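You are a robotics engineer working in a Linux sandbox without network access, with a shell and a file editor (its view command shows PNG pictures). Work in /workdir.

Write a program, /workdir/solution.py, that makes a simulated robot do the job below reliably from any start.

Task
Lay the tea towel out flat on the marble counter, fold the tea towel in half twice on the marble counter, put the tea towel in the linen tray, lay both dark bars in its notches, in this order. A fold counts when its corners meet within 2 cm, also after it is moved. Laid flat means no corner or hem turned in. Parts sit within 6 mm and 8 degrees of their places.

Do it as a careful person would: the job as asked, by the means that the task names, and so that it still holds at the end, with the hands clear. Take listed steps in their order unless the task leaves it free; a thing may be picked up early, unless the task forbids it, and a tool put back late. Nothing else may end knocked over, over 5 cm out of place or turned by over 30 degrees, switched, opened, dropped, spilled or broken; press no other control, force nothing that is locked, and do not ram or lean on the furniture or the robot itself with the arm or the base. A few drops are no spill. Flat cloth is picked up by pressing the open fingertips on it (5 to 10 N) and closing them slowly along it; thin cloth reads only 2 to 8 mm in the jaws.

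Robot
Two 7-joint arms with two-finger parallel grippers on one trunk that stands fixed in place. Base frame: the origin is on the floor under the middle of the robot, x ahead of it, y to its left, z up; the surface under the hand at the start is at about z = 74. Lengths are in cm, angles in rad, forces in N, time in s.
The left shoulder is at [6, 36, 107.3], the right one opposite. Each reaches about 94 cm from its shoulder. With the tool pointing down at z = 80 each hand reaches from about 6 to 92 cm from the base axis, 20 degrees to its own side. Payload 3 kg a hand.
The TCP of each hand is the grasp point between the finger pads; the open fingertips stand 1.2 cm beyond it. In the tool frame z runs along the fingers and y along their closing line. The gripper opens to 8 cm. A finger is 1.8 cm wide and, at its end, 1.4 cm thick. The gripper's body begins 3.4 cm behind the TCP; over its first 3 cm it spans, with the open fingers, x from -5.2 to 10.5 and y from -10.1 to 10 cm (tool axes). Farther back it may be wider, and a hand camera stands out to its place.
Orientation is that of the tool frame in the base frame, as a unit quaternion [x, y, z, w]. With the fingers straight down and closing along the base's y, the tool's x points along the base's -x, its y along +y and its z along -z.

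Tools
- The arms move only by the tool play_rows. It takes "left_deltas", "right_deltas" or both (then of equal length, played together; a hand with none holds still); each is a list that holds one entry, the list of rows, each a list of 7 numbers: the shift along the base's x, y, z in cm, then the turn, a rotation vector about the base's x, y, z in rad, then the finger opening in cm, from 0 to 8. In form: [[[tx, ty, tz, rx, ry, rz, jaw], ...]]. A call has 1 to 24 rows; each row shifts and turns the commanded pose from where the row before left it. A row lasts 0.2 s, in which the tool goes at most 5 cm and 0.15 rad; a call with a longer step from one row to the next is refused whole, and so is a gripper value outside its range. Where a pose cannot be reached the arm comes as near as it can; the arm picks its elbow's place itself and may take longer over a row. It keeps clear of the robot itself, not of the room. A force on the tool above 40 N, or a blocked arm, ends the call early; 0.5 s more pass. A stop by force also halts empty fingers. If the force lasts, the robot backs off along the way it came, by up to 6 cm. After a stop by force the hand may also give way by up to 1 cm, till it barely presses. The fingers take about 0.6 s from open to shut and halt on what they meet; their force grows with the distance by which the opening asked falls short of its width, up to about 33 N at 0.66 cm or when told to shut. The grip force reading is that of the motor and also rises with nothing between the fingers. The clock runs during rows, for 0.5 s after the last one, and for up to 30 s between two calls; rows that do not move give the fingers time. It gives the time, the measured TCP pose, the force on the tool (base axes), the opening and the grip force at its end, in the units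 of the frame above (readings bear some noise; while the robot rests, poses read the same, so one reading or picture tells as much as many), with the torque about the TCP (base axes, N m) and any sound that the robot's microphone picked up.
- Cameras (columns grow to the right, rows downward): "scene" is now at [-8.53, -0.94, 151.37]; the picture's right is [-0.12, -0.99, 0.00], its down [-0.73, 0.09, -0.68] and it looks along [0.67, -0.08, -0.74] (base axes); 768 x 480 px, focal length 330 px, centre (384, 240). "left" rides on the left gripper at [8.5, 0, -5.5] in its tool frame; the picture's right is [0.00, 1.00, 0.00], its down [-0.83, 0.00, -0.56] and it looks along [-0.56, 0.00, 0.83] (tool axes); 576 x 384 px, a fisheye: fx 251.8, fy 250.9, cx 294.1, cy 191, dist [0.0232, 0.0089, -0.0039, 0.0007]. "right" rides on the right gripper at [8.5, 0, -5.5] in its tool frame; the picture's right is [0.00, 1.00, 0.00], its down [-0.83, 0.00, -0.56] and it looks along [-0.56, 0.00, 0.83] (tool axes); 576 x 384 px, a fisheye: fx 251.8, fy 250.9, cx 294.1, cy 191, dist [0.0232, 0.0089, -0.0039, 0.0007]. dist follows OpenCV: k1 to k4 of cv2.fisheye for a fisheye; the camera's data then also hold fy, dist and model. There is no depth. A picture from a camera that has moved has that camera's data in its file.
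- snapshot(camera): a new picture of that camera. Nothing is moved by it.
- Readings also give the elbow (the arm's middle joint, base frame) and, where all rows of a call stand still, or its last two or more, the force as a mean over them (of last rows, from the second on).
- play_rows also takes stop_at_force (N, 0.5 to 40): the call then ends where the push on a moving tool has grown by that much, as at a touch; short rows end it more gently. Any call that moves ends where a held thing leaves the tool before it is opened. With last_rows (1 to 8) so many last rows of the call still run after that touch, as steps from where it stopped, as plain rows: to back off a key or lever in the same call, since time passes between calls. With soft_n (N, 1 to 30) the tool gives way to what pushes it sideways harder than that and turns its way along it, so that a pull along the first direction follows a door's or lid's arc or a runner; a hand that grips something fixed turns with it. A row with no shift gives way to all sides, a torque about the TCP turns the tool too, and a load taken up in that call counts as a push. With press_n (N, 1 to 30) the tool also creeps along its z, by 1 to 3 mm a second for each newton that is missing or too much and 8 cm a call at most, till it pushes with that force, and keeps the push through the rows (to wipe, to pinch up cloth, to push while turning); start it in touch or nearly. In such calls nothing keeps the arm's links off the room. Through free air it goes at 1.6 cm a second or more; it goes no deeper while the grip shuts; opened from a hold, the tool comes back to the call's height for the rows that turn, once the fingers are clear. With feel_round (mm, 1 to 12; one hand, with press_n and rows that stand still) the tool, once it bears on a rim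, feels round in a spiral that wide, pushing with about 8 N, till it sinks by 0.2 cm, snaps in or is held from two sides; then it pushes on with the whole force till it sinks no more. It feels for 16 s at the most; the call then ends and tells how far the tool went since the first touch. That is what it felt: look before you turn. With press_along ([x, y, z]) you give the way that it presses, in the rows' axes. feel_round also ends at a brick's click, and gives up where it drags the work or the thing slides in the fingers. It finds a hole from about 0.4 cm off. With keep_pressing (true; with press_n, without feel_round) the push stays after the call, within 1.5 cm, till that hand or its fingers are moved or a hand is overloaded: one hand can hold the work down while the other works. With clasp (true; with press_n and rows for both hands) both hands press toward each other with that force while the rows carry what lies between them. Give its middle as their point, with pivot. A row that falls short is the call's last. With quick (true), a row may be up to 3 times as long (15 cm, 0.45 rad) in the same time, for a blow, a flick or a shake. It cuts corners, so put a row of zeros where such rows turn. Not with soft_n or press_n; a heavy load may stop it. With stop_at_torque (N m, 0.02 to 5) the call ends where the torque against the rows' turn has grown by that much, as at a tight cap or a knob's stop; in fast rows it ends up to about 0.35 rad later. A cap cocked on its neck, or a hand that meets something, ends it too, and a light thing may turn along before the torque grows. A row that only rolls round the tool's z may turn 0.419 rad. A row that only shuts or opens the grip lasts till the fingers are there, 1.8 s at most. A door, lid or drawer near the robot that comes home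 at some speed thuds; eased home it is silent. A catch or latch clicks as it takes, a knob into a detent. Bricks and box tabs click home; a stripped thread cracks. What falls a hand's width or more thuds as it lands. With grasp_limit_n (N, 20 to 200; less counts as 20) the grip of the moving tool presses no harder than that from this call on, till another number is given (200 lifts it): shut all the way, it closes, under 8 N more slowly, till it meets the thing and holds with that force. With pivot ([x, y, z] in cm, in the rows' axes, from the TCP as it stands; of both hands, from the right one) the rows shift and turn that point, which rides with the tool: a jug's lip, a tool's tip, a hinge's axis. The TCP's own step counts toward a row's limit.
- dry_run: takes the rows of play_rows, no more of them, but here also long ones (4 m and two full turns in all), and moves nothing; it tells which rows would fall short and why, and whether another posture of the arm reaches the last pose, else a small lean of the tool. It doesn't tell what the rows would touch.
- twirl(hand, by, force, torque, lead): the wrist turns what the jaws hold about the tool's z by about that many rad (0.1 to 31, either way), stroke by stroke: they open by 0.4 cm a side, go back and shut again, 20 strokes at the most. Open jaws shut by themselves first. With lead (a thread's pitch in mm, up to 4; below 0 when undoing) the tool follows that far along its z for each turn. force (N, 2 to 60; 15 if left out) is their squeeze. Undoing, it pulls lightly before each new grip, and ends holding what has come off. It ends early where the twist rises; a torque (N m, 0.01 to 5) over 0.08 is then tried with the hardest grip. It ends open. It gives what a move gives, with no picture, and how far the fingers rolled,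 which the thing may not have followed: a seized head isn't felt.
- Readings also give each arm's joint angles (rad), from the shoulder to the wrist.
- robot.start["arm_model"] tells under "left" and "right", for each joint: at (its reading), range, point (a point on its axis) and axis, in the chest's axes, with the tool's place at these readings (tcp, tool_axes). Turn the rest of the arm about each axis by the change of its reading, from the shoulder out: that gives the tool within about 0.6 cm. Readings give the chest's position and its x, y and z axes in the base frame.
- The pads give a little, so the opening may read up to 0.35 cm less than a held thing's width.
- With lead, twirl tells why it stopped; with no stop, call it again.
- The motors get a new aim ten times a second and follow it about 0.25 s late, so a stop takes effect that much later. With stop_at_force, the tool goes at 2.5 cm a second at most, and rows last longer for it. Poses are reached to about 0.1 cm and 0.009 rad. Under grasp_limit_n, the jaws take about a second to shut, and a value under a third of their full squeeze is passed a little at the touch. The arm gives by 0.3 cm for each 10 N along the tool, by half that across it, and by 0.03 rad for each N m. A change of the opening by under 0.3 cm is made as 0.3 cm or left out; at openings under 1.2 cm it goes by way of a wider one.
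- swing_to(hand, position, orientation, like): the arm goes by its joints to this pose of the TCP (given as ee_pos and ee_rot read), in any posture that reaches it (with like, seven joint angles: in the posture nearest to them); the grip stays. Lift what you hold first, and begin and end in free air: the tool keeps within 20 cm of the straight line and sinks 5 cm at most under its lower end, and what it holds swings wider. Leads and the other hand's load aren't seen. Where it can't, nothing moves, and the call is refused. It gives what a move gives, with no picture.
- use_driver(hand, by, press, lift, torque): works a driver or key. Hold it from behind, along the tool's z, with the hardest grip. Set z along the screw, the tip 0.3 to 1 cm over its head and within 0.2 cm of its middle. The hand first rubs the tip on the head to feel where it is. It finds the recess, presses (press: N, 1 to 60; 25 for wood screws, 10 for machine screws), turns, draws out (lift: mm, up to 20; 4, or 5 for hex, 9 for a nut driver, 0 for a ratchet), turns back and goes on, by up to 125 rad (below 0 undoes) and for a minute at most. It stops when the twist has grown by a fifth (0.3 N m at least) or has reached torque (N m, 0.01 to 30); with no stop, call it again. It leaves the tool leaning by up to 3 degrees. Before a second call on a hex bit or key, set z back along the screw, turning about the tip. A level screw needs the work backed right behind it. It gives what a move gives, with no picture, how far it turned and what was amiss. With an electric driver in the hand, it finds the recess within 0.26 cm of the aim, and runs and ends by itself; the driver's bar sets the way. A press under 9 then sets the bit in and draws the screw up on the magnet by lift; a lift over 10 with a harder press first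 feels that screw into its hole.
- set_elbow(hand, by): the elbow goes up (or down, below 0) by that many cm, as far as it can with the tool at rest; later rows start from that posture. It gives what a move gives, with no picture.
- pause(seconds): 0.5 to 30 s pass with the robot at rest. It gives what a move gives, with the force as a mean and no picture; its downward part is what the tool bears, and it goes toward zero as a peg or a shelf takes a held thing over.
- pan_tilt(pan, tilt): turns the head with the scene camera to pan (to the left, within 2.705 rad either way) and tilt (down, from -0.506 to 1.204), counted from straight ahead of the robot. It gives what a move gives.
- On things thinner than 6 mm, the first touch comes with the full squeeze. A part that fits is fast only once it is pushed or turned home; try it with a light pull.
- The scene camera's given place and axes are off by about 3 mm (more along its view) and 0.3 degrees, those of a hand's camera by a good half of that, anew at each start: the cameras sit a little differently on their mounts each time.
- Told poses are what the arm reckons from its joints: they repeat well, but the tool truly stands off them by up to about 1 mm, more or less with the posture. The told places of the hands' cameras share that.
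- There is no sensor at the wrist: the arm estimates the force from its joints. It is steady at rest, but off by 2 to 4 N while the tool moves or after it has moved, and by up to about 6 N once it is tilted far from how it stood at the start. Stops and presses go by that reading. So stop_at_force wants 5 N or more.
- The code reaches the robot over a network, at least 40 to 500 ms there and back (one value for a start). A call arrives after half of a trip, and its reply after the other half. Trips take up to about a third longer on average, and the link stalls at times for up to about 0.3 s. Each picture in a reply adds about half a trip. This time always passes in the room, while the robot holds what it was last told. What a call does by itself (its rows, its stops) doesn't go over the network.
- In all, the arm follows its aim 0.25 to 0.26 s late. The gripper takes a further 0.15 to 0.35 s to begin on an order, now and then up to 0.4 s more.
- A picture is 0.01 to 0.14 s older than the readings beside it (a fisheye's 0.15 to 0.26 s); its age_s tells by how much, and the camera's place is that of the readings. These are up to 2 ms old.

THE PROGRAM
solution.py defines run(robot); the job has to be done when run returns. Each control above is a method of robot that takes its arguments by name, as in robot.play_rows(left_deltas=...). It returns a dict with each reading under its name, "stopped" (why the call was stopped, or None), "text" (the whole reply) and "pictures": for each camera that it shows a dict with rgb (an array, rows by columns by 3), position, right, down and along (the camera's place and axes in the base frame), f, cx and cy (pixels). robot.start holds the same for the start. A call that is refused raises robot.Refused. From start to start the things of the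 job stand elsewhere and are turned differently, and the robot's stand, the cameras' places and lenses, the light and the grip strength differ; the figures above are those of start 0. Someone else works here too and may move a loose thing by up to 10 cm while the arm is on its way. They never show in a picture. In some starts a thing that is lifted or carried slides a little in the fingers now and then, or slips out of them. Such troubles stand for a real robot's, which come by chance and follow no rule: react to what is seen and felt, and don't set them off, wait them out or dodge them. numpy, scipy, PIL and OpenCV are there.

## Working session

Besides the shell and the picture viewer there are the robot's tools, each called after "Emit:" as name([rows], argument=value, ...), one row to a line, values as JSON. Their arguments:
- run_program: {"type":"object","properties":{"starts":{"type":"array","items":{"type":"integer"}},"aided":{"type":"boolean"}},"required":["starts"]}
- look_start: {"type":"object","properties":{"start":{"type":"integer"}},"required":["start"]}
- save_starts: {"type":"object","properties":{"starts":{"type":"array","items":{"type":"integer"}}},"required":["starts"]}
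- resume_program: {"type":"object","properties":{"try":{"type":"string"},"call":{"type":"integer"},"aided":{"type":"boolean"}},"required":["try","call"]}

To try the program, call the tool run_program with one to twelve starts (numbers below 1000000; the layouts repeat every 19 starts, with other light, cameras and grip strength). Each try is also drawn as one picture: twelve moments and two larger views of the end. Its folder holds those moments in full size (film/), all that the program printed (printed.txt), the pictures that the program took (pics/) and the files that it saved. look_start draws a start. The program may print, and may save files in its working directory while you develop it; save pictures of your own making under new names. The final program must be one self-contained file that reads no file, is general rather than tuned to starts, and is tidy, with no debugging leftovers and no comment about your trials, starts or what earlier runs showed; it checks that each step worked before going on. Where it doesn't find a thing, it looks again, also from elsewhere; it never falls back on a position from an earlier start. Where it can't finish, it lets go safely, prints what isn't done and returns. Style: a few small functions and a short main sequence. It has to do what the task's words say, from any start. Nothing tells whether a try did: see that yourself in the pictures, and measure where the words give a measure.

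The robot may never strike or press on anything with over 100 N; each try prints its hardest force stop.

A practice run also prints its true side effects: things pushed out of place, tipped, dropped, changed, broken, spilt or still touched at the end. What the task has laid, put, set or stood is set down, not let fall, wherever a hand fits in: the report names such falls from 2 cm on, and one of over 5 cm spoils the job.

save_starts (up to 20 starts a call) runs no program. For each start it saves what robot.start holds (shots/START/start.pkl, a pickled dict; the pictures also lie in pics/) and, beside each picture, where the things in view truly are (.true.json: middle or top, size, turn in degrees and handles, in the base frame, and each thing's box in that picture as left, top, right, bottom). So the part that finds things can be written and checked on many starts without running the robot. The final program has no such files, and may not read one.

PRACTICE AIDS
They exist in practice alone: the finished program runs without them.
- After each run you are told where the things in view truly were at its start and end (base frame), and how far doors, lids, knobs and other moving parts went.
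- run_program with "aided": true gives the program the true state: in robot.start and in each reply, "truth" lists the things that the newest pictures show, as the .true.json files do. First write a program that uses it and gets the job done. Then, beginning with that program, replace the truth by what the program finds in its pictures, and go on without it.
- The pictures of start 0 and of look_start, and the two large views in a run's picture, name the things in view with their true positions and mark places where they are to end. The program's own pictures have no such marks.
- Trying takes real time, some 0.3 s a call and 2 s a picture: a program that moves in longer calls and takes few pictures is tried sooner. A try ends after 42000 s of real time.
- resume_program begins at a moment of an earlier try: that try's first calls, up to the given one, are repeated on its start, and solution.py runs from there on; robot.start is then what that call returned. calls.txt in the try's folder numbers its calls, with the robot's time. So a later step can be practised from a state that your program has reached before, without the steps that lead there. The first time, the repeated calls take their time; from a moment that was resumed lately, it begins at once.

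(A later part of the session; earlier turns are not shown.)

```bash
cd /workdir; cat src/p1_see.py src/p6_bars.py
```

```text
# ---------------------------------------------------------------- seeing

def project(pic, points):
    """Pixel columns and rows of base-frame points."""
    d = points - np.asarray(pic["position"])
    x, y, z = d @ pic["right"], d @ pic["down"], d @ pic["along"]
    r = np.maximum(np.hypot(x, y), 1e-9)
    t = np.arctan2(r, z)
    if "dist" in pic:
        t = t * (1 + sum(k * t ** (2 * i + 2) for i, k in enumerate(pic["dist"])))
    else:
        t = np.tan(np.minimum(t, 1.5))
    return pic["cx"] + pic["f"] * t * x / r, pic["cy"] + pic.get("fy", pic["f"]) * t * y / r


def marble_white(rgb):
    """The log colour of the marble: the brightest large part of a picture."""
    rgb = cv2.blur(rgb.astype("f"), (5, 5))[:260].reshape(-1, 3)
    rgb = rgb[rgb.max(1) < 250]
    least = rgb.min(1)
    return np.log(np.median(rgb[least > np.percentile(least, 88)], 0) + 2)


def balanced(pic, white):
    """The picture with its log colours against the marble's."""
    return {**pic, "log": (np.log(cv2.GaussianBlur(pic["rgb"].astype("f"), (0, 0), 0.6) + 2) - white).astype("f")}


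def colours(pic, points):
    """Brightness, redness and yellowness at a grid of points, and which of them are in view."""
    u, v = project(pic, points)
    r, g, b = np.moveaxis(cv2.remap(pic["log"], u.astype("f"), v.astype("f"), cv2.INTER_LINEAR), -1, 0)
    rows, cols = pic["log"].shape[:2]
    seen = (u > 1) & (u < cols - 2) & (v > 1) & (v < rows - 2)
    if "dist" in pic:
        seen &= (np.hypot(u - pic["cx"], v - pic["cy"]) < 280) & (v < 325)
    return g, r - g, g - b, seen


class Plan:
    """A picture laid out on a level plane, with rows along x and columns along y."""

    def __init__(self, pic, low, high, z=TOP + 0.1, res=5):
        self.low, self.res = np.array(low, float), res
        self.x, self.y = np.meshgrid(*[np.arange(a, b, 1 / res) for a, b in zip(low, high)], indexing="ij")
        points = np.stack([self.x, self.y, np.full_like(self.x, z)], -1)
        self.light, self.red, self.yellow, self.seen = colours(pic, points)

    def at(self, image, points):
        return ndimage.map_coordinates(image, ((points - self.low) * self.res).T, order=1, mode="nearest")

    def points(self, mask):
        return np.stack([self.x[mask], self.y[mask]], -1)

    def grown(self, mask, width):
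        n = int(width * self.res) | 1
        return cv2.dilate(mask.astype("u1"), cv2.getStructuringElement(cv2.MORPH_ELLIPSE, (n, n))) > 0

    def opened(self, mask, width):
        return self.grown(~self.grown(~mask, width), width)

    def closed(self, mask, width):
        return ~self.opened(~mask, width)


def largest(mask):
    labels, count = ndimage.label(mask)
    return labels == 1 + np.argmax(np.bincount(labels.ravel(), minlength=2)[1:]) if count else mask


class Cloth(Plan):
    """A plan of the towel: tone runs from 0 (no cloth) to 1 (red check), mask is its outline."""

    def __init__(self, pic, counter, z=TOP + 0.1):
        super().__init__(pic, (counter.front - 10, counter.left - 110), (counter.front + 50, counter.left + 6), z)
        beside = (self.x < counter.front + 0.3) | (self.y > counter.left - 0.3)
        checks = self.opened((self.red > 0.55) & (self.yellow < 0.25) & self.seen & ~beside, 0.5)
        near = self.grown(largest(self.grown(checks, 5)), 4.5)
        tint = self.red + 0.8 * self.yellow
        marble = (self.seen & ~near & ~beside & (np.abs(tint) < 0.15) & (self.light > -1.2)).astype("f")
        spread = lambda image: cv2.GaussianBlur(image, (0, 0), 4 * self.res)
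        tint = tint - spread(tint * marble) / (spread(marble) + 1e-4)
        self.tone = (np.log1p(np.clip(tint, 0, 1) / 0.1) / np.log1p(10)).astype("f")
        dull = self.light + self.red < np.where(beside, -0.5, -1.0)
        other = ((self.yellow > np.where(beside, 0.14, 0.2)) | dull) & (self.red < 0.7)
        self.tone[~self.seen | ~near | self.opened(other, 0.3)] = 0
        body = self.opened((self.tone > 0.36) & (self.red > self.yellow) & ~beside, 0.5)
        self.mask = ndimage.binary_fill_holes(largest(self.opened(self.closed(body, 2.4), 1.0)))


def check_pattern(p, q, reds, firsts=(1.32, 1.615)):
    """The tone at p along the long hem and q along the short hem from a corner.

    reds tells for both hems whether the first stripe across them is a red one.
    """
    a, b = [0.5 + (0.5 - red) * np.tanh(2.7 * np.sin(np.pi * (np.maximum(s, 0.5) - first) / STRIPE))
            for s, red, first in zip((p, q), reds, firsts)]
    inside = (1 + np.tanh(p / 0.2)) * (1 + np.tanh(q / 0.2)) / 4
    return inside * np.minimum(0.22 + 0.3 * (a + b) + 0.4 * a * b, 1)


def corner_weight(p, q):
    """How much each spot round a corner counts: most of all the bare marble next to it."""
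    edge = np.minimum(p, q)
    weight = (edge > -2) * (np.maximum(p, q) < 5.2) * np.exp(-(p * p + q * q) / 25) * np.where(edge < -0.3, 2, 1)
    return weight / weight.sum()


Corner = namedtuple("Corner", "at long short misfit")


def fit_corner(cloth, at, long, short, reds):
    """Refine a corner's place and the directions of its hems against the check pattern."""
    p, q = np.mgrid[-1.9:5.2:0.25, -1.9:5.2:0.25].reshape(2, -1)
    model, weight = check_pattern(p, q, reds), corner_weight(p, q)
    spots = lambda s: s[:2] + np.outer(p, s[2:4]) + np.outer(q, s[4:])

    def residual(s):
        error = cloth.at(cloth.tone, spots(s)) - model
        stretch = [np.hypot(*s[2:4]) - 1, np.hypot(*s[4:]) - 1, 0.15 * s[2:4] @ s[4:]]
        return np.r_[np.sqrt(weight) * (error - np.clip(weight @ error, -0.1, 0.1)), 0.3 * np.array(stretch)]

    s = least_squares(residual, np.r_[at, long, short], x_scale=[1, 1, .2, .2, .2, .2], max_nfev=25).x
    unseen = weight @ (1 - cloth.at(cloth.seen.astype("f"), spots(s)))
    return Corner(s[:2], unit(s[2:4]), unit(s[4:]), np.linalg.norm(residual(s)) + 0.3 * unseen)


def find_corners(cloth, limit):
    """The towel's corners that lie open on the marble, the clearest first."""
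    offsets = np.moveaxis(np.mgrid[-7:7.01:2 / cloth.res, -7:7.01:2 / cloth.res], 0, -1)
    small = cv2.GaussianBlur(cloth.tone, (0, 0), 1)[::2, ::2]
    blur = lambda image, kernel: cv2.filter2D(image, -1, kernel.astype("f"), borderType=cv2.BORDER_CONSTANT)
    hems = [np.array([way(a), way(a + span)]) for a in range(0, 360, 10) for span in (78, 98)]
    fits = []
    for reds in product((0, 1), repeat=2):
        errors = []
        for hem in hems:
            p, q = np.moveaxis(offsets @ np.linalg.inv(hem), -1, 0)
            model, weight = check_pattern(p, q, reds, (1.47, 1.47)), corner_weight(p, q)
            errors.append(blur(small ** 2, weight) - 2 * blur(small, weight * model) + (weight * model ** 2).sum())
        error, best = np.min(errors, 0), np.argmin(errors, 0)
        dips = np.argwhere((error == ndimage.minimum_filter(error, 5)) & (error < 0.035))
        for dip in sorted(dips, key=lambda d: error[tuple(d)])[:4]:
            at, (u, v) = cloth.low + dip * 2 / cloth.res, hems[best[tuple(dip)]]
            fits += [fit_corner(cloth, at, u, v, reds), fit_corner(cloth, at, v, u, reds[::-1])]
    corners = []
    for fit in sorted(fits, key=lambda c: c.misfit):
        if fit.misfit < limit and all(np.linalg.norm(fit.at - c.at) > 4 for c in corners):
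            corners.append(fit)
    return corners


def lies_on_top(cloth, corner):
    """Whether the checks run on unbroken along a corner's long hem, as they do where no other layer covers it."""
    def follow(reds):
        shape, misfits = np.r_[corner.at, corner.long, corner.short, np.zeros(4)], []
        for reach in range(6, 19, 3):
            p, q = np.mgrid[0.3:reach:0.3, 0.3:5:0.3].reshape(2, -1)
            model, basis = check_pattern(p, q, reds), np.c_[p ** 0, p, q, p * p / 100, p * q / 100]

            def residual(s):
                error = cloth.at(cloth.tone, basis @ s.reshape(5, 2)) - model
                stretch = np.array([np.hypot(*s[2:4]), np.hypot(*s[4:6])]) - 1
                return np.r_[(error - error.mean()) / np.sqrt(p.size), 0.3 * stretch, 0.02 * s[6:]]

            shape = least_squares(residual, shape, x_scale=[1, 1, .1, .1, .2, .2, 1, 1, 1, 1], max_nfev=15).x
            misfits.append(np.linalg.norm(residual(shape)))
        return misfits

    return min(map(follow, product((0, 1), repeat=2)))[-1] < 0.115


def tip_of(cloth, outward):
    """The middle of the towel 3 cm short of its farthest point in a direction, and the area of its last 5 cm."""
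    points = cloth.points(cloth.opened(cloth.mask, 2))
    depth = (points @ outward).max() - points @ outward
    band = points[np.abs(depth - 3) < 1]
    aside = np.abs((band - points[depth.argmin()]) @ left_of(outward))
    return band[aside < aside.min() + 6].mean(0), (depth < 5).sum() / cloth.res ** 2


def outermost(cloth):
    """How far the folded towel's layers reach toward the robot and to the right, at that corner."""
    points = cloth.points(cloth.mask)
    return np.percentile(points[np.linalg.norm(points - points[points.sum(1).argmin()], axis=1) < 6], 1, axis=0)


def outline(cloth, beyond=0.0):
    """The towel's corners, from straight lines along its four sides where they lie past x = beyond."""
    body = cloth.closed(cloth.mask, 6)
    rim = cloth.points(body & cloth.grown(~body, 0.6))
    box, lines = cv2.boxPoints(cv2.minAreaRect(rim.astype("f"))), []
    for a, b in zip(box, np.roll(box, -1, 0)):
        along, across = ((rim - (a + b) / 2) @ v for v in (unit(b - a), left_of(unit(b - a))))
        side = rim[(np.abs(along) < np.linalg.norm(b - a) / 2 - 2) & (np.abs(across) < 3.5) & (rim[:, 0] > beyond)]
        if len(side) < 10:
            raise Trouble("the towel is out of shape")
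        u, v, x, y = cv2.fitLine(side.astype("f"), cv2.DIST_L1, 0, 0.01, 0.001).ravel()
        lines.append([-v, u, v * x - u * y])
    meets = np.cross(lines, np.roll(lines, 1, 0)).astype(float)
    return meets[:, :2] / meets[:, 2:]


def in_order(quad, ahead):
    """A quadrangle's near left, near right, far right and far left corner, as seen looking along ahead."""
    ways = np.array([way(heading(ahead) + turn) for turn in (135, -135, -45, 45)])
    return quad[np.argmax(ways @ np.array([unit(corner - quad.mean(0)) for corner in quad]).T, 1)]


def sides(quad):
    return np.linalg.norm(quad - np.roll(quad, -1, 0), axis=1)


def check_size(quad, length, width, slack):
    if (np.abs(sides(quad) - [length, width] * 2).reshape(2, 2) > slack).any():
        raise Trouble("the towel is out of shape")
    return quad


Sheet = namedtuple("Sheet", "at misfit flaw reds")


def whole_pattern(p, q, reds):
    """The tone at p along the towel's length and q along its width from its middle."""
    a, b = [0.5 + (0.5 - red) * np.tanh(2.7 * np.sin(np.pi * s / STRIPE)) for s, red in zip((p, q), reds)]
    inside = (1 + np.tanh((LONG / 2 - np.abs(p)) / 0.2)) * (1 + np.tanh((SHORT / 2 - np.abs(q)) / 0.2)) / 4
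    return inside * np.minimum(0.22 + 0.3 * (a + b) + 0.4 * a * b, 1)


def fit_checks(cloth, guess, p, q, reds=None, front=0.0, back=np.inf):
    """Bend a grid of the towel's check pattern, from guessed places, on to the cloth between two values of x.

    The result gives the places of the pattern's points, the mean and the worst misfit, and which stripes are red.
    """
    terms = lambda p, q: np.polynomial.legendre.legvander2d(np.divide(p, LONG / 2), np.divide(q, SHORT / 2), (6, 5))
    basis, orders = terms(p, q).reshape(p.size, -1), np.add.outer(range(7), range(6)).ravel()

    def refine(shape, reds, order, blur):
        tone = cv2.GaussianBlur(cloth.tone, (0, 0), blur * cloth.res)
        model = ndimage.gaussian_filter(whole_pattern(p, q, reds), blur / 0.4).ravel()
        slopes, stiffness = np.gradient(tone, 1 / cloth.res), np.tile(np.where(orders > order, 1e6, 1 + orders ** 2 / 4), 2)
        for _ in range(12):
            spots = basis @ shape
            on_top = spots[:, 0] > front
            error = (model - cloth.at(tone, spots)) * on_top
            slope = np.hstack([basis * (cloth.at(s, spots) * on_top)[:, None] for s in slopes])
            shape = shape + np.linalg.solve(slope.T @ slope + np.diag(stiffness), slope.T @ error).reshape(2, -1).T
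        return error.std(), shape, reds, (error * (spots[:, 0] < back)).reshape(p.shape)

    start = np.linalg.lstsq(basis, guess(p.ravel(), q.ravel()), rcond=None)[0]
    fit = min((refine(start, these, 2, 0.5) for these in ([reds] if reds else product((0, 1), repeat=2))), key=lambda f: f[0])
    for order, blur in ((4, 0.5), (11, 0.2)):
        fit = refine(fit[1], fit[2], order, blur)
    misfit, shape, reds, error = fit
    flaw = np.sqrt(ndimage.gaussian_filter(error ** 2, 1.5).max())
    return Sheet(lambda p, q: (terms(p, q) @ shape).squeeze(), misfit, flaw, reds)


def even(middle, ways):
    """The places of a pattern that lies evenly, with the towel's middle at a place and p and q along two ways."""
    return lambda p, q: middle + np.c_[p, q] @ np.array(ways)


def fit_sheet(cloth, site):
    """The pattern of the spread towel, with p to the left and q to the back; a far hem with no room may be uneven."""
    quad = check_size(in_order(outline(cloth), way(0)), LONG, SHORT, 7)
    back, room = lengthwise(quad), site.back - site.front - SHORT + 1.5
    guess = even(np.average(quad, 0, (1, 1, 3, 3)) - SHORT / 4 * back, [(quad[3] - quad[2]) / LONG, back])
    return fit_checks(cloth, guess, *np.mgrid[-23.2:23.3:0.4, -18.2:18.3:0.4], None, site.front + 0.6, site.back + 2 * room)


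def fit_end(cloth, sheet, side):
    """The pattern along the spread towel's left (1) or right (-1) hem, refined in a close picture."""
    p, q = np.mgrid[13:23.3:0.4, -12:12.1:0.4]
    return fit_checks(cloth, sheet.at, side * p, q, sheet.reds)


def lengthwise(quad):
    """The way from a quadrangle's near side to its far one."""
    return unit(quad[2:].sum(0) - quad[:2].sum(0))


def fit_pack(cloth, quad):
    """The pattern of the twice folded towel's top layer, with p and q toward its near left corner."""
    ways = np.array([-lengthwise(quad), left_of(lengthwise(quad))])
    return fit_checks(cloth, even(quad.mean(0) - (LONG / 4, SHORT / 4) @ ways, ways), *np.mgrid[2:21.7:0.4, 2:16.5:0.4])


def fit_top(cloth, reds, outer):
    """The pattern of the twice folded towel's top layer, next to the outermost point of its open corner."""
    guess = even(outer + (SHORT / 2 + 0.4, LONG / 2 + 0.6), [way(-90), way(180)])
    return fit_checks(cloth, guess, *np.mgrid[13:22:0.4, 9:17:0.4], reds)


def fit_flap(cloth, reds):
    """The pattern of the once folded towel's top layer."""
    quad = check_size(in_order(outline(cloth), way(0)), LONG, SHORT / 2, 4)
    guess = even(quad[2:].mean(0), [unit(quad[3] - quad[2]), lengthwise(quad)])
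    return fit_checks(cloth, guess, *np.mgrid[-21.7:21.8:0.4, -15.5:-3:0.4], reds)


def inset_corners(inset):
    """The p and q of the near left, near right, far right and far left corner, so far inside of both hems."""
    return np.array([1, -1, -1, 1]) * (LONG / 2 - inset), np.array([-1, -1, 1, 1]) * (SHORT / 2 - inset)


def sheet_corners(sheet, inset=0.0):
    return sheet.at(*inset_corners(inset))


def skew(sheet):
    """How far the far hem lies to the left of the near one."""
    near_left, near_right, far_right, far_left = sheet_corners(sheet)
    excess = np.linalg.norm(near_right - far_left) - np.linalg.norm(near_left - far_right)
    return excess * np.hypot(LONG, SHORT) / LONG / 2


def unevenness(cloth, sheet, front):
    """The worst sign of a crease, a turned-in corner or a turned-in hem: below 1 on a towel that lies flat."""
    quad, tips = sheet_corners(sheet), 1.6 * sheet_corners(sheet, 3) - 0.6 * sheet_corners(sheet, 7)
    blunt = 6 * np.sqrt(2) - np.linalg.norm(quad - sheet_corners(sheet, 6), axis=1)
    bare = (1 - cloth.at(cloth.tone, tips) / whole_pattern(*inset_corners(0.6), sheet.reds)) * (tips[:, 0] > front)
    return max(sheet.flaw / 0.26, *blunt / 0.85, *bare / 0.7, *([LONG, SHORT] * 2 - sides(quad)))


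# ---------------------------------------------------------------- the bars

def over_bar(bar, z):
    return pose(bar.at, z, bar.angle)


def take_bar(arms, bar, bottom):
    """Look at a bar again from close by, grip it by its middle and lift it; give where it lay."""
    arms.jaw["right"] = 3.1
    if bottom == TOP:
        arms.move(right=[pose(bar.at + 4 * way(bar.angle - 90), 88, bar.angle - 90)])
        bar = fit_box(arms.look("right"), bar_box(bottom), bar)
        if not bar:
            raise Trouble("the bar is no longer where it was")
    spot = over_bar(bar, bottom + GRIP_HEIGHT)
    arms.move(right=[raised(spot, 86), raised(spot, max(79.5, spot[2] + 3))])
    if arms.feel(10, right=[spot]) and arms.at("right")[2] > spot[2] + 0.6:
        raise Trouble("something is in the fingers' way")
    arms.grip(0, "right")
    if abs(arms.opening("right") - BAR[1]) > 0.4:
        raise Trouble("the grip missed the bar")
    arms.move(step=2.5, right=[raised(spot, spot[2] + 6)])
    return bar


def seat_bar(arms, line):
    """Lower the held bar into a pair of notches, feeling for them where it comes down on the rim."""
    seated, clear = NOTCH_FLOOR + GRIP_HEIGHT, RIM + GRIP_HEIGHT + 1.2
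    wiggle = [[*way(line.angle + 90) * 0.15 * x, 0, 0, 0, 0.02 * turn, 0]
              for x, turn in ((1, 0), (-2, 0), (1, 0), (0, 1), (0, -1), (0, -1), (0, 1))]
    for miss in (0, 0.35, -0.35, 0.7, -0.7, 0):
        spot = over_bar(line._replace(at=line.at + miss * way(line.angle - 90)), clear)
        height = max(clear, arms.at("right")[2])
        arms.move(step=3, right=[arms.here("right", height), raised(spot, height), spot])
        if not arms.feel(6, right=[raised(spot, seated - 0.8)]):
            break
        if arms.at("right")[2] > seated + 0.35:
            arms.press(5, right=wiggle)
        if arms.at("right")[2] < seated + 0.35:
            return
    raise Trouble("the bar does not find the notches")


def move_bar(arms, bar, bottom, line):
    """Bring a bar into a pair of notches, or else set it back down."""
    try:
        bar = take_bar(arms, bar, bottom)
        seat_bar(arms, line)
    except Trouble as trouble:
        print("Laying a bar again:", trouble)
        if arms.holds("right"):
            with suppress(Trouble):
                arms.move(step=3, right=[arms.here("right", 82), over_bar(bar, 82)])
                arms.feel(6, right=[over_bar(bar, bottom + GRIP_HEIGHT - 0.5)])
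    arms.release(3.1, "right")


def fetch_bar(arms, site, pic, tray, line):
    """Bring a bar that lies in no notch toward the given ones: one that fell into the tray, or the nearest loose one."""
    filled = [notches for notches in notch_lines(tray) if bar_lies_in(pic, notches)]
    loose = [bar for bar in find_boxes(pic, site, bar_box(TOP)) if outside(bar.at, tray, TRAY) > 0
             and all(abs((bar.at - notches.at) @ way(tray.angle)) > 5 for notches in filled)]
    for bar in find_boxes(pic, site, bar_box(NOTCH_FLOOR)) if len(filled + loose) < 2 else []:
        if outside(bar.at, tray, TRAY) < 0 and all(np.linalg.norm(bar.at - notches.at) > 3 for notches in filled):
            return move_bar(arms, bar, NOTCH_FLOOR - 0.3, line)
    if not loose:
        raise Trouble("a bar does not show")
    bar, *others = sorted(loose, key=lambda bar: bar.at[0])
    if outside(bar.at, tray, TRAY) < 3.9 or any(outside(bar.at, other, BAR) < 3 for other in others):
        return arms.stroke(5, 8, right=[pose(bar.at + (0, y), TOUCH + BAR[1], bar.angle - 90) for y in (0, 19)])
    return move_bar(arms, bar, TOP, line)


def sits_well(arms, line):
    """Look at a bar in its notches from close by, and shift it if it is off their middle."""
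    arms.move(right=[pose(line.at + 3 * way(line.angle - 90), 90, line.angle - 90)])
    shift = bar_shift(arms.look("right"), line)
    if abs(shift) > 1.3:
        shift *= 0.65  # one end has sunk into the tray, which makes the shift look larger
    if abs(shift) > 0.45:
        move_bar(arms, line._replace(at=line.at + shift * way(line.angle)), NOTCH_FLOOR, line)
    return abs(shift) <= 0.45


def lay_bars(arms, site):
    """Lay a bar in each pair of notches, looking after each one."""
    for done in range(2 * ROUNDS):
        tray, pic = see_tray(arms, site, done)
        empty = [line for line in notch_lines(tray) if not bar_lies_in(pic, line)]
        try:
            if empty:
                fetch_bar(arms, site, pic, tray, empty[0])
            elif all(sits_well(arms, line) for line in notch_lines(tray)):
                return
        except Trouble as trouble:
            print("Looking at the bars again:", trouble)
    raise Trouble("the bars are not both in their notches")


def run(robot):
    arms = Arms(robot)
    try:
        site = survey(arms)
        stow_towel(arms, site)
        lay_bars(arms, site)
        print("The towel lies folded in the tray, under both bars.")
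    except Trouble as trouble:
        print("Not done:", trouble)
        with suppress(Trouble):
            arms.release(4, *HANDS)
```

```bash
cd /workdir; cat dev/spy.py; cat dev/build.sh; cat dev/ll.sh; cat dev/swq.py; cat dev/tv.sh; cat dev/sites.py; ls dev runs | tail -150 | tr '\n' ' '
```

```text
# ---- dev wrapper
import builtins, os, sys, traceback, json
START = int(os.getcwd().split("start")[-1]) if "start" in os.getcwd() else 0
def log(*a):
    with open("log.txt", "a") as f: builtins.print(*a, file=f)
def print(*a):
    log("**", *a)
R = lambda v, n=1: str(np.round(np.asarray(v, float), n).tolist()).replace(", ", ",")
class Spy:
    def __init__(s, robot): s.r = robot; s.start = robot.start; s.Refused = robot.Refused; s.n = 0; s.seen = {}; s.truth = robot.start.get("truth")
    def __getattr__(s, name):
        def f(**k):
            r = getattr(s.r, name)(**k); s.n += 1
            who = ">".join(fr.name for fr in traceback.extract_stack()[:-1] if fr.filename == f.__code__.co_filename and fr.name not in ("run", "_run", "play", "trial", "stow_towel", "g", "pinch_corners", "<listcomp>", "<dictcomp>", "<module>"))
            line = f"{s.n} [{r.get('t', 0):.0f}] {who}"
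            if name == "snapshot": line += " " + k["camera"]
            else:
                for h in HANDS:
                    if h + "_deltas" in k: line += f" {h[0].upper()}{R(r[h + '_ee_pos'])} F{np.round(r[h + '_force']).astype(int).tolist()} o{r[h + '_opening']}".replace(", ", ",")
                for h in HANDS:
                    if h + "_deltas" in k or k.get("hand") == h: line += f" J{h[0]}{R(r[h + '_joint angles'])}"
                if r.get("stopped"): line += " STOP " + r["stopped"][:70]
                short = [x for x in r.get("text", "").split("\n") if " short" in x or "reach" in x]
                if short: line += " SHORT " + " ".join(short)[:400]
            s.truth = r.get("truth") or s.truth
            new = {}
            for t in r.get("truth") or []:
                if t["name"] == "tea towel": new["T"] = f"{t['own_corners']} {t['lies_open']} {t['top_z']}".replace(", ", ",")
                if t["name"] == "linen tray" and "centre" in t: new["Y"] = R(t["centre"] + [t["yaw"]])
                if t["name"] == "dark bar": new["B"] = (new.get("B", "") + " " + R(t["centre"] + [t["yaw"], t["tilt"]])).strip()
            for key, v in new.items():
                if v != s.seen.get(key): line += f"\n      {key} " + v
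                s.seen[key] = v
            log(line)
            return r
        return f
_find = find_corners
def find_corners(cloth, limit=0.2):
    cs = _find(cloth, 0.14)
    log("   corners", [(np.round(c.at, 1).tolist(), round(heading(c.long)), round(heading(c.short)), round(float(c.misfit), 3)) for c in cs[:6]])
    return [c for c in cs if c.misfit < limit]
def spied(name, show, only=lambda caller: True):
    inner = globals()[name]
    def g(*a, **k):
        r = inner(*a, **k)
        if only(sys._getframe(1).f_code.co_name): log("   " + name, show(r, *a))
        return r
    globals()[name] = g
P = lambda p: p and R(np.r_[p.at, p.angle], 2)
spied("in_order", lambda q, *a: f"{R(q)} sides {R(sides(q))}")
spied("find_boxes", lambda r, pic, c, box: f"{box.size} {box.bottom} " + " ".join(map(P, r)))
spied("fit_box", lambda r, *a: P(r), lambda caller: caller != "find_boxes")
spied("bar_shift", lambda r, *a: r and round(r, 2))
spied("lies_on_top", lambda r, *a: r)
spied("survey", lambda r, *a: R(r))
spied("fit_sheet", lambda r, *a: f"U {unevenness(a[0], r, a[1].front + .5):.2f} skew {skew(r):.2f} std {r.misfit:.3f} flaw {r.flaw:.2f} tips {R(8.49 - np.linalg.norm(sheet_corners(r) - sheet_corners(r, 6), axis=1))} sides {R(sides(sheet_corners(r)))} quad {R(sheet_corners(r))}")
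_run = globals().get("run")
def run(robot):
    try: (globals().get("trial") or _run)(Spy(robot))
    except Exception:
        log("** " + traceback.format_exc()[-400:].replace("\n", " "))
spied("fit_pack", lambda r, *a: f"std {r.misfit:.3f} flaw {r.flaw:.2f}")
_fp = fit_pack
def fit_pack(cloth, quad):
    top = _fp(cloth, quad)
    log("   pack", R(top.at(LONG / 2, SHORT / 2) - quad[0]), R(top.at(LONG / 2, 0) - quad[1]))
    return top
def _truth(robot):
    return np.array([t for t in robot.truth if t["name"] == "tea towel"][0]["own_corners"])
_fo, _pd, _wm, _sc, _ft, _hm = fold_once, pdist, with_mate, see_corners, fit_top, hem_middle
def fold_once(arms, site, sheet):
    global ORDER, ROBOT
    ROBOT = arms.robot
    if ROBOT.truth:
        S = _truth(ROBOT); A, B = S[:, 0].argsort()[:2], S[:, 0].argsort()[2:]
        nl, nr = A[np.argsort(-S[A, 1])]; fl, fr = B[np.argsort(-S[B, 1])]; ORDER = [fr, nr, nl, fl]
        log("   flat", R(S[ORDER]), sheet.reds)
    return _fo(arms, site, sheet)
def see_corners(arms, site, z):
    c = _sc(arms, site, z)
    if ROBOT.truth: log("   peek", "strip" if z < TOP + .5 else "swing", R(_truth(ROBOT)[ORDER]), R(arms.at("left")), R(outermost(c), 2))
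    return c
def pdist(points):
    log("   gap", round(_pd(points).max(), 2), R(points, 2)); return _pd(points)
spied("with_mate", lambda r, *a: R(r, 2))
spied("fit_top", lambda r, *a: f"{r.misfit:.3f}")
spied("hem_middle", lambda r, sheet, side: f"{side} {R(r.at, 2)}", lambda c: True)
_cs = check_stowed
def check_stowed(arms, site):
    try: _cs(arms, site)
    finally:
        if ROBOT.truth: log("   peek tray", R(_truth(ROBOT)[ORDER]), "[0,0,0] [0,0]")
#!/bin/bash
# build.sh [experiment]  -> solution.py ; "final" leaves the wrapper out
cd /workdir
if [ "$1" = final ]; then cat src/p*.py > solution.py; else cat src/p*.py dev/spy.py ${1:+dev/$1.py} > solution.py; fi
python -m py_compile solution.py && wc -l solution.py
#!/bin/bash
# ll.sh run start from to [width]: log lines of these calls, shortened
awk -v a=$3 -v b=$4 '/^[0-9]/{n=$1} n>=a&&n<=b' /workdir/runs/$(printf %03d $1)_start$2/log.txt | sed -E "s/ J[lr]\[[^]]*\]/${J:+&}/g; s/^([0-9]+ \[[0-9]+\] )([a-z_]+>)*([a-z_]+>[a-z_]+>[a-z_]+)/\1\3/; s/stopped in row//" | cut -c1-${5:-170}
import sys,glob,re,numpy as np
sp=lambda T,n=3:np.linalg.norm((T[:,None]-T)[...,:n],axis=2).max()
for run in sys.argv[1:]:
  for d in sorted(glob.glob(f'runs/{int(run):03d}_start*')):
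    print(d[5:]); t=''; hm={}; sk=''; ft=''
    for l in open(d+'/log.txt'):
        w=l.split()
        if l[0].isdigit() and w[1]!='[0]': t=w[1]
        if l.startswith('**'): print('  ',t,l.strip()[:150])
        if l.startswith('   fit_sheet'): sk='U %s skew %s'%(w[2],w[4])
        if l.startswith('   flat'): S=np.array(eval(w[1]))
        if l.startswith('   hem_middle'): hm[int(w[1])]=eval(w[2])
        if l.startswith('   fit_top'): print('        fit',w[1],end='')
        if l.startswith('   gap'): print(' GAP',w[1])
        if l.startswith('   peek'):
            P=np.array(eval(w[2]))
            if w[1]=='strip': print('  ',t,sk,'aim L %+.2f R %+.2f'%(hm[1][0]-S[2:,0].mean(),hm[-1][0]-S[:2,0].mean()),' L',(P[3]-P[2]).round(1)[:2],'R',(P[0]-P[1]).round(1)[:2]); continue
            print('     %-6s split %+.1f,%+.1f mid %+.1f,%+.1f low %+.1f,%+.1f z %s  %.1f/%.1f'%(w[1],*(P[2]-P[3])[:2],*(P[2:].mean(0)-P[:2].mean(0))[:2],*(P[0]-P[1])[:2],(P[:,2]-74).round(1),sp(P,2),sp(P)),end='\n' if w[1]=='tray' else '')
#!/bin/sh
# tv.sh trial "python settings"
cat dev/sites.py dev/$1.py > dev/jj.py; echo "$2" >> dev/jj.py; dev/build.sh jj
SITES = {266: [45.2, 42.0, 83.1, 8.0], 267: [35.2, 52.8, 71.9, 18.8], 268: [40.5, 47.2, 79.1, 13.2], 269: [40.2, 42.5, 79.0, 8.5], 270: [40.2, 47.0, 79.2, 13.0], 271: [45.0, 42.2, 85.3, 8.2], 272: [40.2, 37.8, 78.9, 8.0], 273: [30.2, 37.2, 70.9, 8.0], 274: [40.5, 46.2, 76.9, 12.2], 275: [35.2, 52.0, 65.5, 18.0], 276: [45.2, 52.2, 83.7, 18.2], 277: [40.2, 36.2, 85.2, 8.0], 278: [40.2, 52.2, 78.7, 18.2], 279: [50.2, 52.2, 91.5, 18.2], 280: [45.5, 57.2, 80.9, 21.0], 281: [50.2, 58.0, 89.2, 21.0], 282: [45.5, 47.0, 81.5, 13.0], 283: [40.2, 46.8, 75.2, 12.8], 284: [45.2, 47.8, 89.0, 13.8], 288: [40.2, 42.0, 79.2, 8.0], 289: [40.2, 46.5, 79.3, 12.5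], 290: [45.2, 41.5, 86.1, 8.0], 291: [40.2, 37.5, 79.1, 8.0], 293: [40.0, 46.8, 75.8, 12.8], 242: [45.2, 57.0, 81.2, 21.0], 243: [50.5, 57.0, 89.3, 21.0], 244: [45.5, 47.0, 81.0, 13.0], 245: [40.2, 46.5, 75.2, 12.5], 246: [45.2, 47.5, 88.9, 13.5], 247: [45.2, 41.2, 83.7, 8.0], 248: [35.5, 52.0, 71.2, 18.0], 249: [40.2, 46.2, 79.5, 12.2], 250: [40.6, 41.5, 79.8, 8.0], 251: [40.2, 46.8, 79.7, 12.8], 252: [45.8, 42.2, 85.9, 8.2], 253: [40.5, 35.5, 79.7, 8.0]}
063_start193 063_start194 063_start195 063_start196 063_start197 063_start198 063_start199 063_start200 063_start201 063_start202 063_start203 064_start204 064_start205 064_start206 064_start207 064_start208 064_start209 064_start210 064_start211 064_start212 064_start213 064_start214 064_start215 065_start216 065_start217 065_start219 065_start220 065_start221 065_start222 065_start223 065_start224 065_start225 065_start226 065_start227 065_start228 066_start229 066_start230 066_start231 066_start232 066_start233 066_start234 066_start235 066_start236 066_start238 066_start239 066_start240 066_start241 067_start242 067_start243 067_start244 067_start245 067_start246 067_start247 067_start248 067_start249 067_start250 067_start251 067_start252 067_start253 068_start254 068_start255 068_start256 068_start257 068_start258 068_start259 068_start260 068_start261 068_start262 068_start263 068_start264 068_start265 069_start244 070_start244 071_start244 072_start244 073_start244 074_start244 075_start266 075_start267 075_start268 075_start269 075_start270 075_start271 075_start272 075_start273 075_start274 075_start275 075_start276 075_start277 076_start278 076_start279 076_start280 076_start281 076_start282 076_start283 076_start284 076_start288 076_start289 076_start290 076_start291 076_start293 077_start277 078_start294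 078_start295 078_start296 078_start297 078_start298 078_start299 078_start300 078_start301 078_start302 078_start303 079_start277 080_start301 081_start304 081_start306 081_start307 081_start309 081_start310 081_start312 081_start314 081_start315 081_start317 081_start319 081_start320 081_start322 082_start323 082_start324 082_start325 082_start326 082_start328 082_start330 082_start332 082_start334 082_start336 082_start338 082_start339 082_start341 083_start342 083_start343 083_start344 083_start345 083_start346 083_start347 083_start348 083_start351 083_start354 083_start355 083_start357 083_start359 
```

```bash
cd /workdir; grep -n "lay_flat" runs/083_start355/log.txt | head -12 | cut -c1-330; grep -n "survey\b" runs/083_start355/log.txt | tail -1;  grep "fit_sheet" runs/083_start355/log.txt | cut -c1-260
```

```text
73:44 [92] spread>spread_by_corner>lay_flat>rise>move L[80.5,47.0,83.9] F[1,0,0] o0.23 R[67.7,11.9,83.3] F[-1,0,-1] o0.26 Jl[-0.1,0.9,-0.1,1.2,0.1,1.0,-1.7] Jr[0.5,1.1,0.2,1.0,-0.2,1.1,-0.3]
75:45 [95] spread>spread_by_corner>lay_flat>move L[64.5,36.0,114.9] F[0,-1,-1] o0.23 R[64.5,0.9,114.9] F[-1,1,-1] o0.23 Jl[0.0,0.1,-0.0,1.8,0.0,1.3,-1.6] Jr[0.3,0.5,0.4,1.2,-0.2,1.4,-0.9]
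77:46 [97] spread>spread_by_corner>lay_flat>feel L[64.5,39.0,115.1] F[-1,-1,0] o0.23 R[64.4,-2.0,115.0] F[0,0,-1] o0.23 Jl[-0.0,0.1,-0.0,1.8,0.0,1.3,-1.6] Jr[0.2,0.4,0.4,1.3,-0.1,1.4,-1.0]
79:47 [102] spread>spread_by_corner>lay_flat>move L[91.3,39.1,113.2] F[0,-1,0] o0.23 R[91.4,-2.0,113.2] F[-2,-1,0] o0.26 Jl[-0.0,0.8,-0.0,1.0,0.0,0.9,-1.6] Jr[0.3,1.0,0.1,0.9,-0.5,0.2,-0.8]
81:48 [103] spread>spread_by_corner>lay_flat>move L[92.5,39.1,110.6] F[2,0,-1] o0.23 R[92.5,-2.0,110.6] F[-1,0,0] o0.26 Jl[-0.0,0.8,-0.0,1.0,0.0,0.8,-1.6] Jr[0.3,1.1,-0.0,0.8,-0.5,0.1,-0.7]
83:49 [105] spread>spread_by_corner>lay_flat>rest
85:50 [110] spread>spread_by_corner>lay_flat>move L[55.9,39.0,79.7] F[1,0,0] o0.23 R[56.0,-2.0,79.8] F[0,0,-1] o0.23 Jl[-0.0,0.4,-0.0,2.4,0.0,0.4,-1.7] Jr[0.3,0.6,0.3,2.0,-0.3,0.6,-0.8]
87:51 [112] spread>spread_by_corner>lay_flat>release>grip>shift L[56.0,39.0,79.8] F[0,0,0] o5.05 R[55.9,-2.0,79.8] F[-1,1,0] o5.02 Jl[-0.0,0.4,-0.0,2.4,0.0,0.4,-1.7] Jr[0.3,0.6,0.3,2.0,-0.3,0.6,-0.8]
89:52 [113] spread>spread_by_corner>lay_flat>release>rise>move L[55.9,39.0,87.9] F[0,-1,-1] o5.05 R[55.9,-2.1,88.0] F[0,0,-1] o5.02 Jl[-0.0,0.2,-0.0,2.4,0.0,0.6,-1.6] Jr[0.2,0.5,0.4,2.0,-0.2,0.7,-0.8]
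127:76 [173] spread>spread_by_hem>lay_flat>rise>move L[55.8,39.2,83.6] F[0,-1,0] o0.23 R[56.6,-1.8,83.4] F[-1,0,-1] o0.26 Jl[0.1,0.3,-0.1,2.4,0.1,0.5,-1.7] Jr[0.3,0.6,0.3,2.0,-0.3,0.7,-0.9]
129:77 [175] spread>spread_by_hem>lay_flat>move L[64.5,35.9,115.0] F[0,0,0] o0.23 R[64.5,1.0,115.0] F[0,0,-1] o0.26 Jl[0.1,0.1,-0.1,1.8,0.0,1.3,-1.6] Jr[0.3,0.5,0.4,1.2,-0.2,1.5,-0.9]
131:78 [177] spread>spread_by_hem>lay_flat>feel L[64.5,39.1,115.0] F[0,-2,0] o0.23 R[64.5,-2.0,115.0] F[-1,1,-1] o0.26 Jl[0.1,0.1,-0.2,1.8,0.0,1.3,-1.6] Jr[0.2,0.4,0.4,1.3,-0.2,1.4,-1.0]
13:   survey [50.5,52.5,91.5,18.5]
   fit_sheet U 3.66 skew -2.18 std 0.080 flaw 0.44 tips [0.6,1.1,-0.3,1.8] sides [45.9,33.0,44.0,31.3] quad [[52.5,41.1],[52.6,-4.8],[85.6,-5.3],[83.8,38.7]]
   fit_sheet U 3.67 skew -0.70 std 0.103 flaw 0.48 tips [0.8,1.0,0.9,0.6] sides [45.9,31.3,43.6,32.7] quad [[53.7,41.4],[54.4,-4.5],[85.7,-4.0],[86.4,39.6]]
   fit_sheet U 2.15 skew -1.20 std 0.068 flaw 0.21 tips [0.7,1.4,-0.4,0.1] sides [45.5,32.9,45.8,32.9] quad [[52.1,41.1],[52.6,-4.4],[85.5,-5.3],[84.9,40.5]]
   fit_sheet U 3.47 skew -0.72 std 0.099 flaw 0.47 tips [0.9,1.2,0.6,0.5] sides [45.7,31.5,44.2,32.7] quad [[54.1,41.5],[54.5,-4.2],[86.0,-4.2],[86.8,39.9]]
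   fit_sheet U 2.63 skew -1.15 std 0.068 flaw 0.23 tips [0.5,1.0,-0.5,0.0] sides [45.9,32.4,46.0,33.5] quad [[50.8,40.2],[53.0,-5.6],[85.3,-5.7],[84.3,40.3]]
   fit_sheet U 2.15 skew -1.36 std 0.094 flaw 0.46 tips [0.6,1.2,-0.3,0.3] sides [46.0,32.9,44.9,33.3] quad [[53.9,41.5],[54.7,-4.5],[87.5,-4.9],[87.2,40.0]]
   fit_sheet U 2.21 skew -1.27 std 0.067 flaw 0.24 tips [0.5,1.3,-0.5,0.1] sides [45.7,32.8,45.6,32.8] quad [[51.6,41.3],[52.2,-4.4],[85.0,-5.1],[84.3,40.5]]
   fit_sheet U 2.49 skew -1.34 std 0.093 flaw 0.45 tips [0.6,1.4,-0.2,0.3] sides [45.9,32.5,44.8,33.0] quad [[53.9,41.9],[54.7,-4.0],[87.2,-4.3],[86.9,40.5]]
```

```bash
cd /workdir; cat dev/rawv.py dev/tv.py dev/film.py dev/story.py; ls runs/083_start355; cat runs/083_start355/printed.txt | head -30
```

```text
import sys;sys.path.insert(0,'/workdir/dev')
from tools import *
# rawv.py cols scale spec... : raw pictures
k=float(sys.argv[2]); ims=[]
for spec in sys.argv[3:]:
    c=load(picpath(spec)); im=c['rgb'][...,::-1].copy(); T=true_corners(spec)
    if T is not None:
        for i,p in enumerate(proj(c,T)): cv2.circle(im,tuple(int(v) for v in p),2,[(255,0,0),(0,160,0),(0,0,0),(255,0,255)][i],-1)
    if 'dist' not in c and T is not None:
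        u,v=proj(c,T.mean(0)+(8,8,0)).astype(int); im=cv2.resize(im[max(v-96,0):v+96,max(u-144,0):u+144],None,fx=2,fy=2,interpolation=cv2.INTER_CUBIC)
    im=cv2.resize(im,None,fx=k,fy=k,interpolation=cv2.INTER_AREA); cv2.putText(im,spec,(4,14),0,.5,(0,200,0),2); ims.append(im)
cv2.imwrite('/workdir/v/a.png',grid(ims,int(sys.argv[1])))
import sys;sys.path.insert(0,'/workdir/dev')
from tools import *
# tv.py cols scale spec...  : plan views of the towel's place
ims=[]
for spec in sys.argv[3:]:
    s=int(spec.split('.')[1]); F,cy=layout(s); c=load(picpath(spec)); lane=np.clip(cy+16.5,8,21)
    im=top(c,F-7,F+43,lane-32,lane+32,float(sys.argv[2])); im=np.clip(im.astype('f')*200/np.percentile(im,80),0,255).astype('u1')
    cv2.putText(im,spec,(4,14),0,.5,(0,200,0),2); ims.append(im)
cv2.imwrite('/workdir/v/a.png',grid(ims,int(sys.argv[1])))
import cv2,numpy as np,sys,glob,os
# film.py cols scale run.start first last [camera] : the program's own pictures in order
cols,k=int(sys.argv[1]),float(sys.argv[2]); r,s=sys.argv[3].split('.'); a,b=int(sys.argv[4]),int(sys.argv[5]); cam=sys.argv[6] if len(sys.argv)>6 else ''
d=f'{int(r):03d}_start{s}'; d='runs/'+d if glob.glob(f'runs/{d}/pics/*png') else 'keep/'+d
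ims=[]
for f in sorted(glob.glob(f'{d}/pics/*{cam}.png')):
    if a<=int(os.path.basename(f).split('_')[0])<=b:
        im=cv2.resize(cv2.resize(cv2.imread(f),(576,384))[:300],None,fx=k,fy=k,interpolation=cv2.INTER_AREA); cv2.putText(im,os.path.basename(f)[:-4],(4,14),0,.5,(0,220,0),2); ims.append(im)
ims+=[ims[0]*0]*(-len(ims)%cols)
cv2.imwrite('v/a.png',np.vstack([np.hstack(ims[i:i+cols]) for i in range(0,len(ims),cols)]))
import sys,re,glob,numpy as np
# one line a try: the sequence of steps with outcomes
def errs(T,k):
    d=lambda a,b: np.linalg.norm(T[a]-T[b])
    if k==1: return f'{d(0,3):.1f},{d(1,2):.1f}'
    return f'{max(d(a,b) for a in range(4) for b in range(a)):.1f}'
sel=sys.argv[3:] 
for d in sorted(glob.glob(f'runs/{int(sys.argv[1]):03d}_start*'),key=lambda s:int(s.split('start')[1])):
    if sel and d.split('start')[1] not in sel: continue
    L=open(d+'/log.txt').read().split('\n'); T=None; out=[]; last=''; pend=None
    for i,l in enumerate(L):
        if l.startswith('      T'): T=np.array(eval(l.split()[1])); op=l.split()[2]
        elif l.startswith('**'):
            m=re.sub(r'np\.float64|array','',l[3:]); out.append('{'+(m[-70:] if 'Error' in m or 'Trouble' in m else re.sub('^[^:]*: (the )?','',m)[:int(sys.argv[2]) if len(sys.argv)>2 else 30])+'}')
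        elif l.startswith('   fit_sheet'): out.append(f"U{l.split()[2]}@{n}({op})")
        elif l.startswith('   lies_on_top False'): out.append('under')
        elif l.startswith('   variant'): out.append('v'+l.split()[1])
        elif l.startswith('   bar_shift'): out.append('shift'+l.split()[1])
        elif l.startswith('   in_order') and 'overview' not in last:
            k=1 if 'fold_once' in last or 'fold_again>slide' in last else 2
            out.append(f"{'strip' if k==1 else 'tray' if 'stowed' in last else 'pack'}{n}={errs(T,k)}")
        elif l[:1].isdigit():
            n,t,who=l.split()[:3]
            if re.search(r'pinch>grip(>shift)?$',who):
                s=''
                for h,p,o in re.findall(r' ([LR])(\[[^]]*\]) F\S+ o([\d.]+)',l):
                    p=np.array(eval(p)); k=np.linalg.norm(T-p,axis=1).argmin(); s+=f'{h}c{k}({np.linalg.norm((T[k]-p)[:2]):.0f},{o})' if 'fold' not in who else f'{h}{o}'
                out.append(f"{n}{'tail' if 'tail' in who else ''}:{s}")
            for w,c in (('trail','~'),('lay_diagonal','△'),('lay_flat','LAY'),('square_up','SQUARE'),('pinch_flap','FLAP'),('fetch_towel','FETCH'),('draw_in','DRAW'),('fetch_bar>stroke','DRAG'),('smooth','SMOOTH'),('fold_once','F1'),('fold_again','F2'),('put_in_tray','STOW'),('take_bar','BAR')):
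                if w in who and w not in last: out.append(c)
            if 'STOP' in l and 'feel' not in who: out.append(f"!{n}:{l.split('STOP')[1].split(':')[-1][:22]}")
            last=who
    print(d[9:].replace('start','s'),t,' '.join(out))
calls.txt
film
film.png
log.txt
pics
printed.txt
solution.py
```

```bash
cd /workdir; python dev/story.py 83 30 355; grep -A1 -E "^(4[4-9]|5[0-3]) " runs/083_start355/log.txt | grep -E "^ +T|^[0-9]" | cut -c1-150; ls runs/083_start355/pics | grep png | tr '\n' ' '
```

```text
s355 [565] 19:Lc0(1,0.23) ~ 29tail:Rc2(4,0.59) △ 43:Rc1(1,0.26) LAY U3.66@55(0.92) SMOOTH U3.67@68(0.91) 75:Lc0(2,0.46)Rc1(1,0.26) LAY U2.15@87(0.94) SMOOTH U3.47@100(0.91) 107:Lc0(2,0.23) ~ 117tail:Rc2(3,0.49) △ 131:Rc1(1,0.26) LAY U2.63@143(0.93) SMOOTH U2.15@156(0.91) 163:Lc0(2,0.46)Rc1(1,0.26) LAY U2.21@176(0.95) SMOOTH U2.49@189(0.9) 196:Lc0(2,0.23) ~ 206tail:Rc2(3,0.49) △ 220:Rc1(1,0.23) LAY {towel is not laid flat} {towel is not folded and in the}
44 [92] spread>spread_by_corner>lay_flat>rise>move L[80.5,47.0,83.9] F[1,0,0] o0.23 R[67.7,11.9,83.3] F[-1,0,-1] o0.26 Jl[-0.1,0.9,-0.1,1.2,0.1,1.0,-1
      T [[80.6,48.0,83.8],[67.1,11.0,83.1],[84.8,-6.2,74.2],[58.1,29.1,74.1]] 0.52 83.9
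45 [95] spread>spread_by_corner>lay_flat>move L[64.5,36.0,114.9] F[0,-1,-1] o0.23 R[64.5,0.9,114.9] F[-1,1,-1] o0.23 Jl[0.0,0.1,-0.0,1.8,0.0,1.3,-1.6]
      T [[64.5,37.0,114.7],[64.4,-0.2,114.7],[61.8,-5.2,81.5],[67.9,34.1,81.6]] 0.19 114.8
46 [97] spread>spread_by_corner>lay_flat>feel L[64.5,39.0,115.1] F[-1,-1,0] o0.23 R[64.4,-2.0,115.0] F[0,0,-1] o0.23 Jl[-0.0,0.1,-0.0,1.8,0.0,1.3,-1.6
      T [[64.5,40.0,115.0],[64.3,-3.1,114.9],[63.1,-4.9,80.9],[66.4,39.9,81.8]] 0.08 115.1
47 [102] spread>spread_by_corner>lay_flat>move L[91.3,39.1,113.2] F[0,-1,0] o0.23 R[91.4,-2.0,113.2] F[-2,-1,0] o0.26 Jl[-0.0,0.8,-0.0,1.0,0.0,0.9,-1.
      T [[91.4,40.1,113.1],[91.6,-3.0,112.7],[92.7,-5.6,81.0],[94.0,39.1,79.7]] 0.12 113.6
48 [103] spread>spread_by_corner>lay_flat>move L[92.5,39.1,110.6] F[2,0,-1] o0.23 R[92.5,-2.0,110.6] F[-1,0,0] o0.26 Jl[-0.0,0.8,-0.0,1.0,0.0,0.8,-1.6
      T [[92.6,40.1,110.6],[92.9,-3.0,110.1],[92.1,-6.0,78.9],[96.2,38.5,77.3]] 0.1 111.1
49 [105] spread>spread_by_corner>lay_flat>rest
      T [[92.6,40.1,110.6],[92.8,-3.0,110.1],[92.7,-6.0,78.8],[94.7,38.8,77.2]] 0.1 111.0
50 [110] spread>spread_by_corner>lay_flat>move L[55.9,39.0,79.7] F[1,0,0] o0.23 R[56.0,-2.0,79.8] F[0,0,-1] o0.23 Jl[-0.0,0.4,-0.0,2.4,0.0,0.4,-1.7] J
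      T [[55.9,40.0,79.6],[55.9,-3.2,79.6],[84.5,-5.2,74.1],[81.2,39.6,74.1]] 0.85 79.7
51 [112] spread>spread_by_corner>lay_flat>release>grip>shift L[56.0,39.0,79.8] F[0,0,0] o5.05 R[55.9,-2.0,79.8] F[-1,1,0] o5.02 Jl[-0.0,0.4,-0.0,2.4,0
      T [[52.7,40.3,75.3],[52.7,-3.4,75.2],[84.5,-5.2,74.1],[81.2,39.6,74.1]] 0.92 75.5
52 [113] spread>spread_by_corner>lay_flat>release>rise>move L[55.9,39.0,87.9] F[0,-1,-1] o5.05 R[55.9,-2.1,88.0] F[0,0,-1] o5.02 Jl[-0.0,0.2,-0.0,2.4,
53 [116] spread>overview>move R[60.6,-25.5,104.0] F[0,0,-1] o5.02 Jr[0.1,0.1,0.1,2.1,-0.0,1.0,0.2]
54 [118] spread>overview>view>move L[62.6,20.4,107.0] F[-1,0,0] o1.55 Jl[0.2,0.1,0.0,1.9,-0.0,1.1,0.3]
000_left.png 000_right.png 000_scene.png 001_scene.png 004_left.png 005_right.png 009_left.png 010_right.png 013_left.png 017_left.png 030_right.png 049_right.png 051_right.png 073_left.png 089_left.png 092_left.png 093_right.png 113_left.png 128_left.png 132_left.png 142_right.png 157_right.png 160_right.png 177_left.png 192_left.png 194_left.png 195_right.png 214_left.png 229_left.png 232_left.png 242_right.png 256_right.png 258_right.png 
```

```bash
cd /workdir; python dev/rawv.py 2 1.0 83.355.55 83.355.68 83.355.87 83.355.143
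```

```text
(no output)
```

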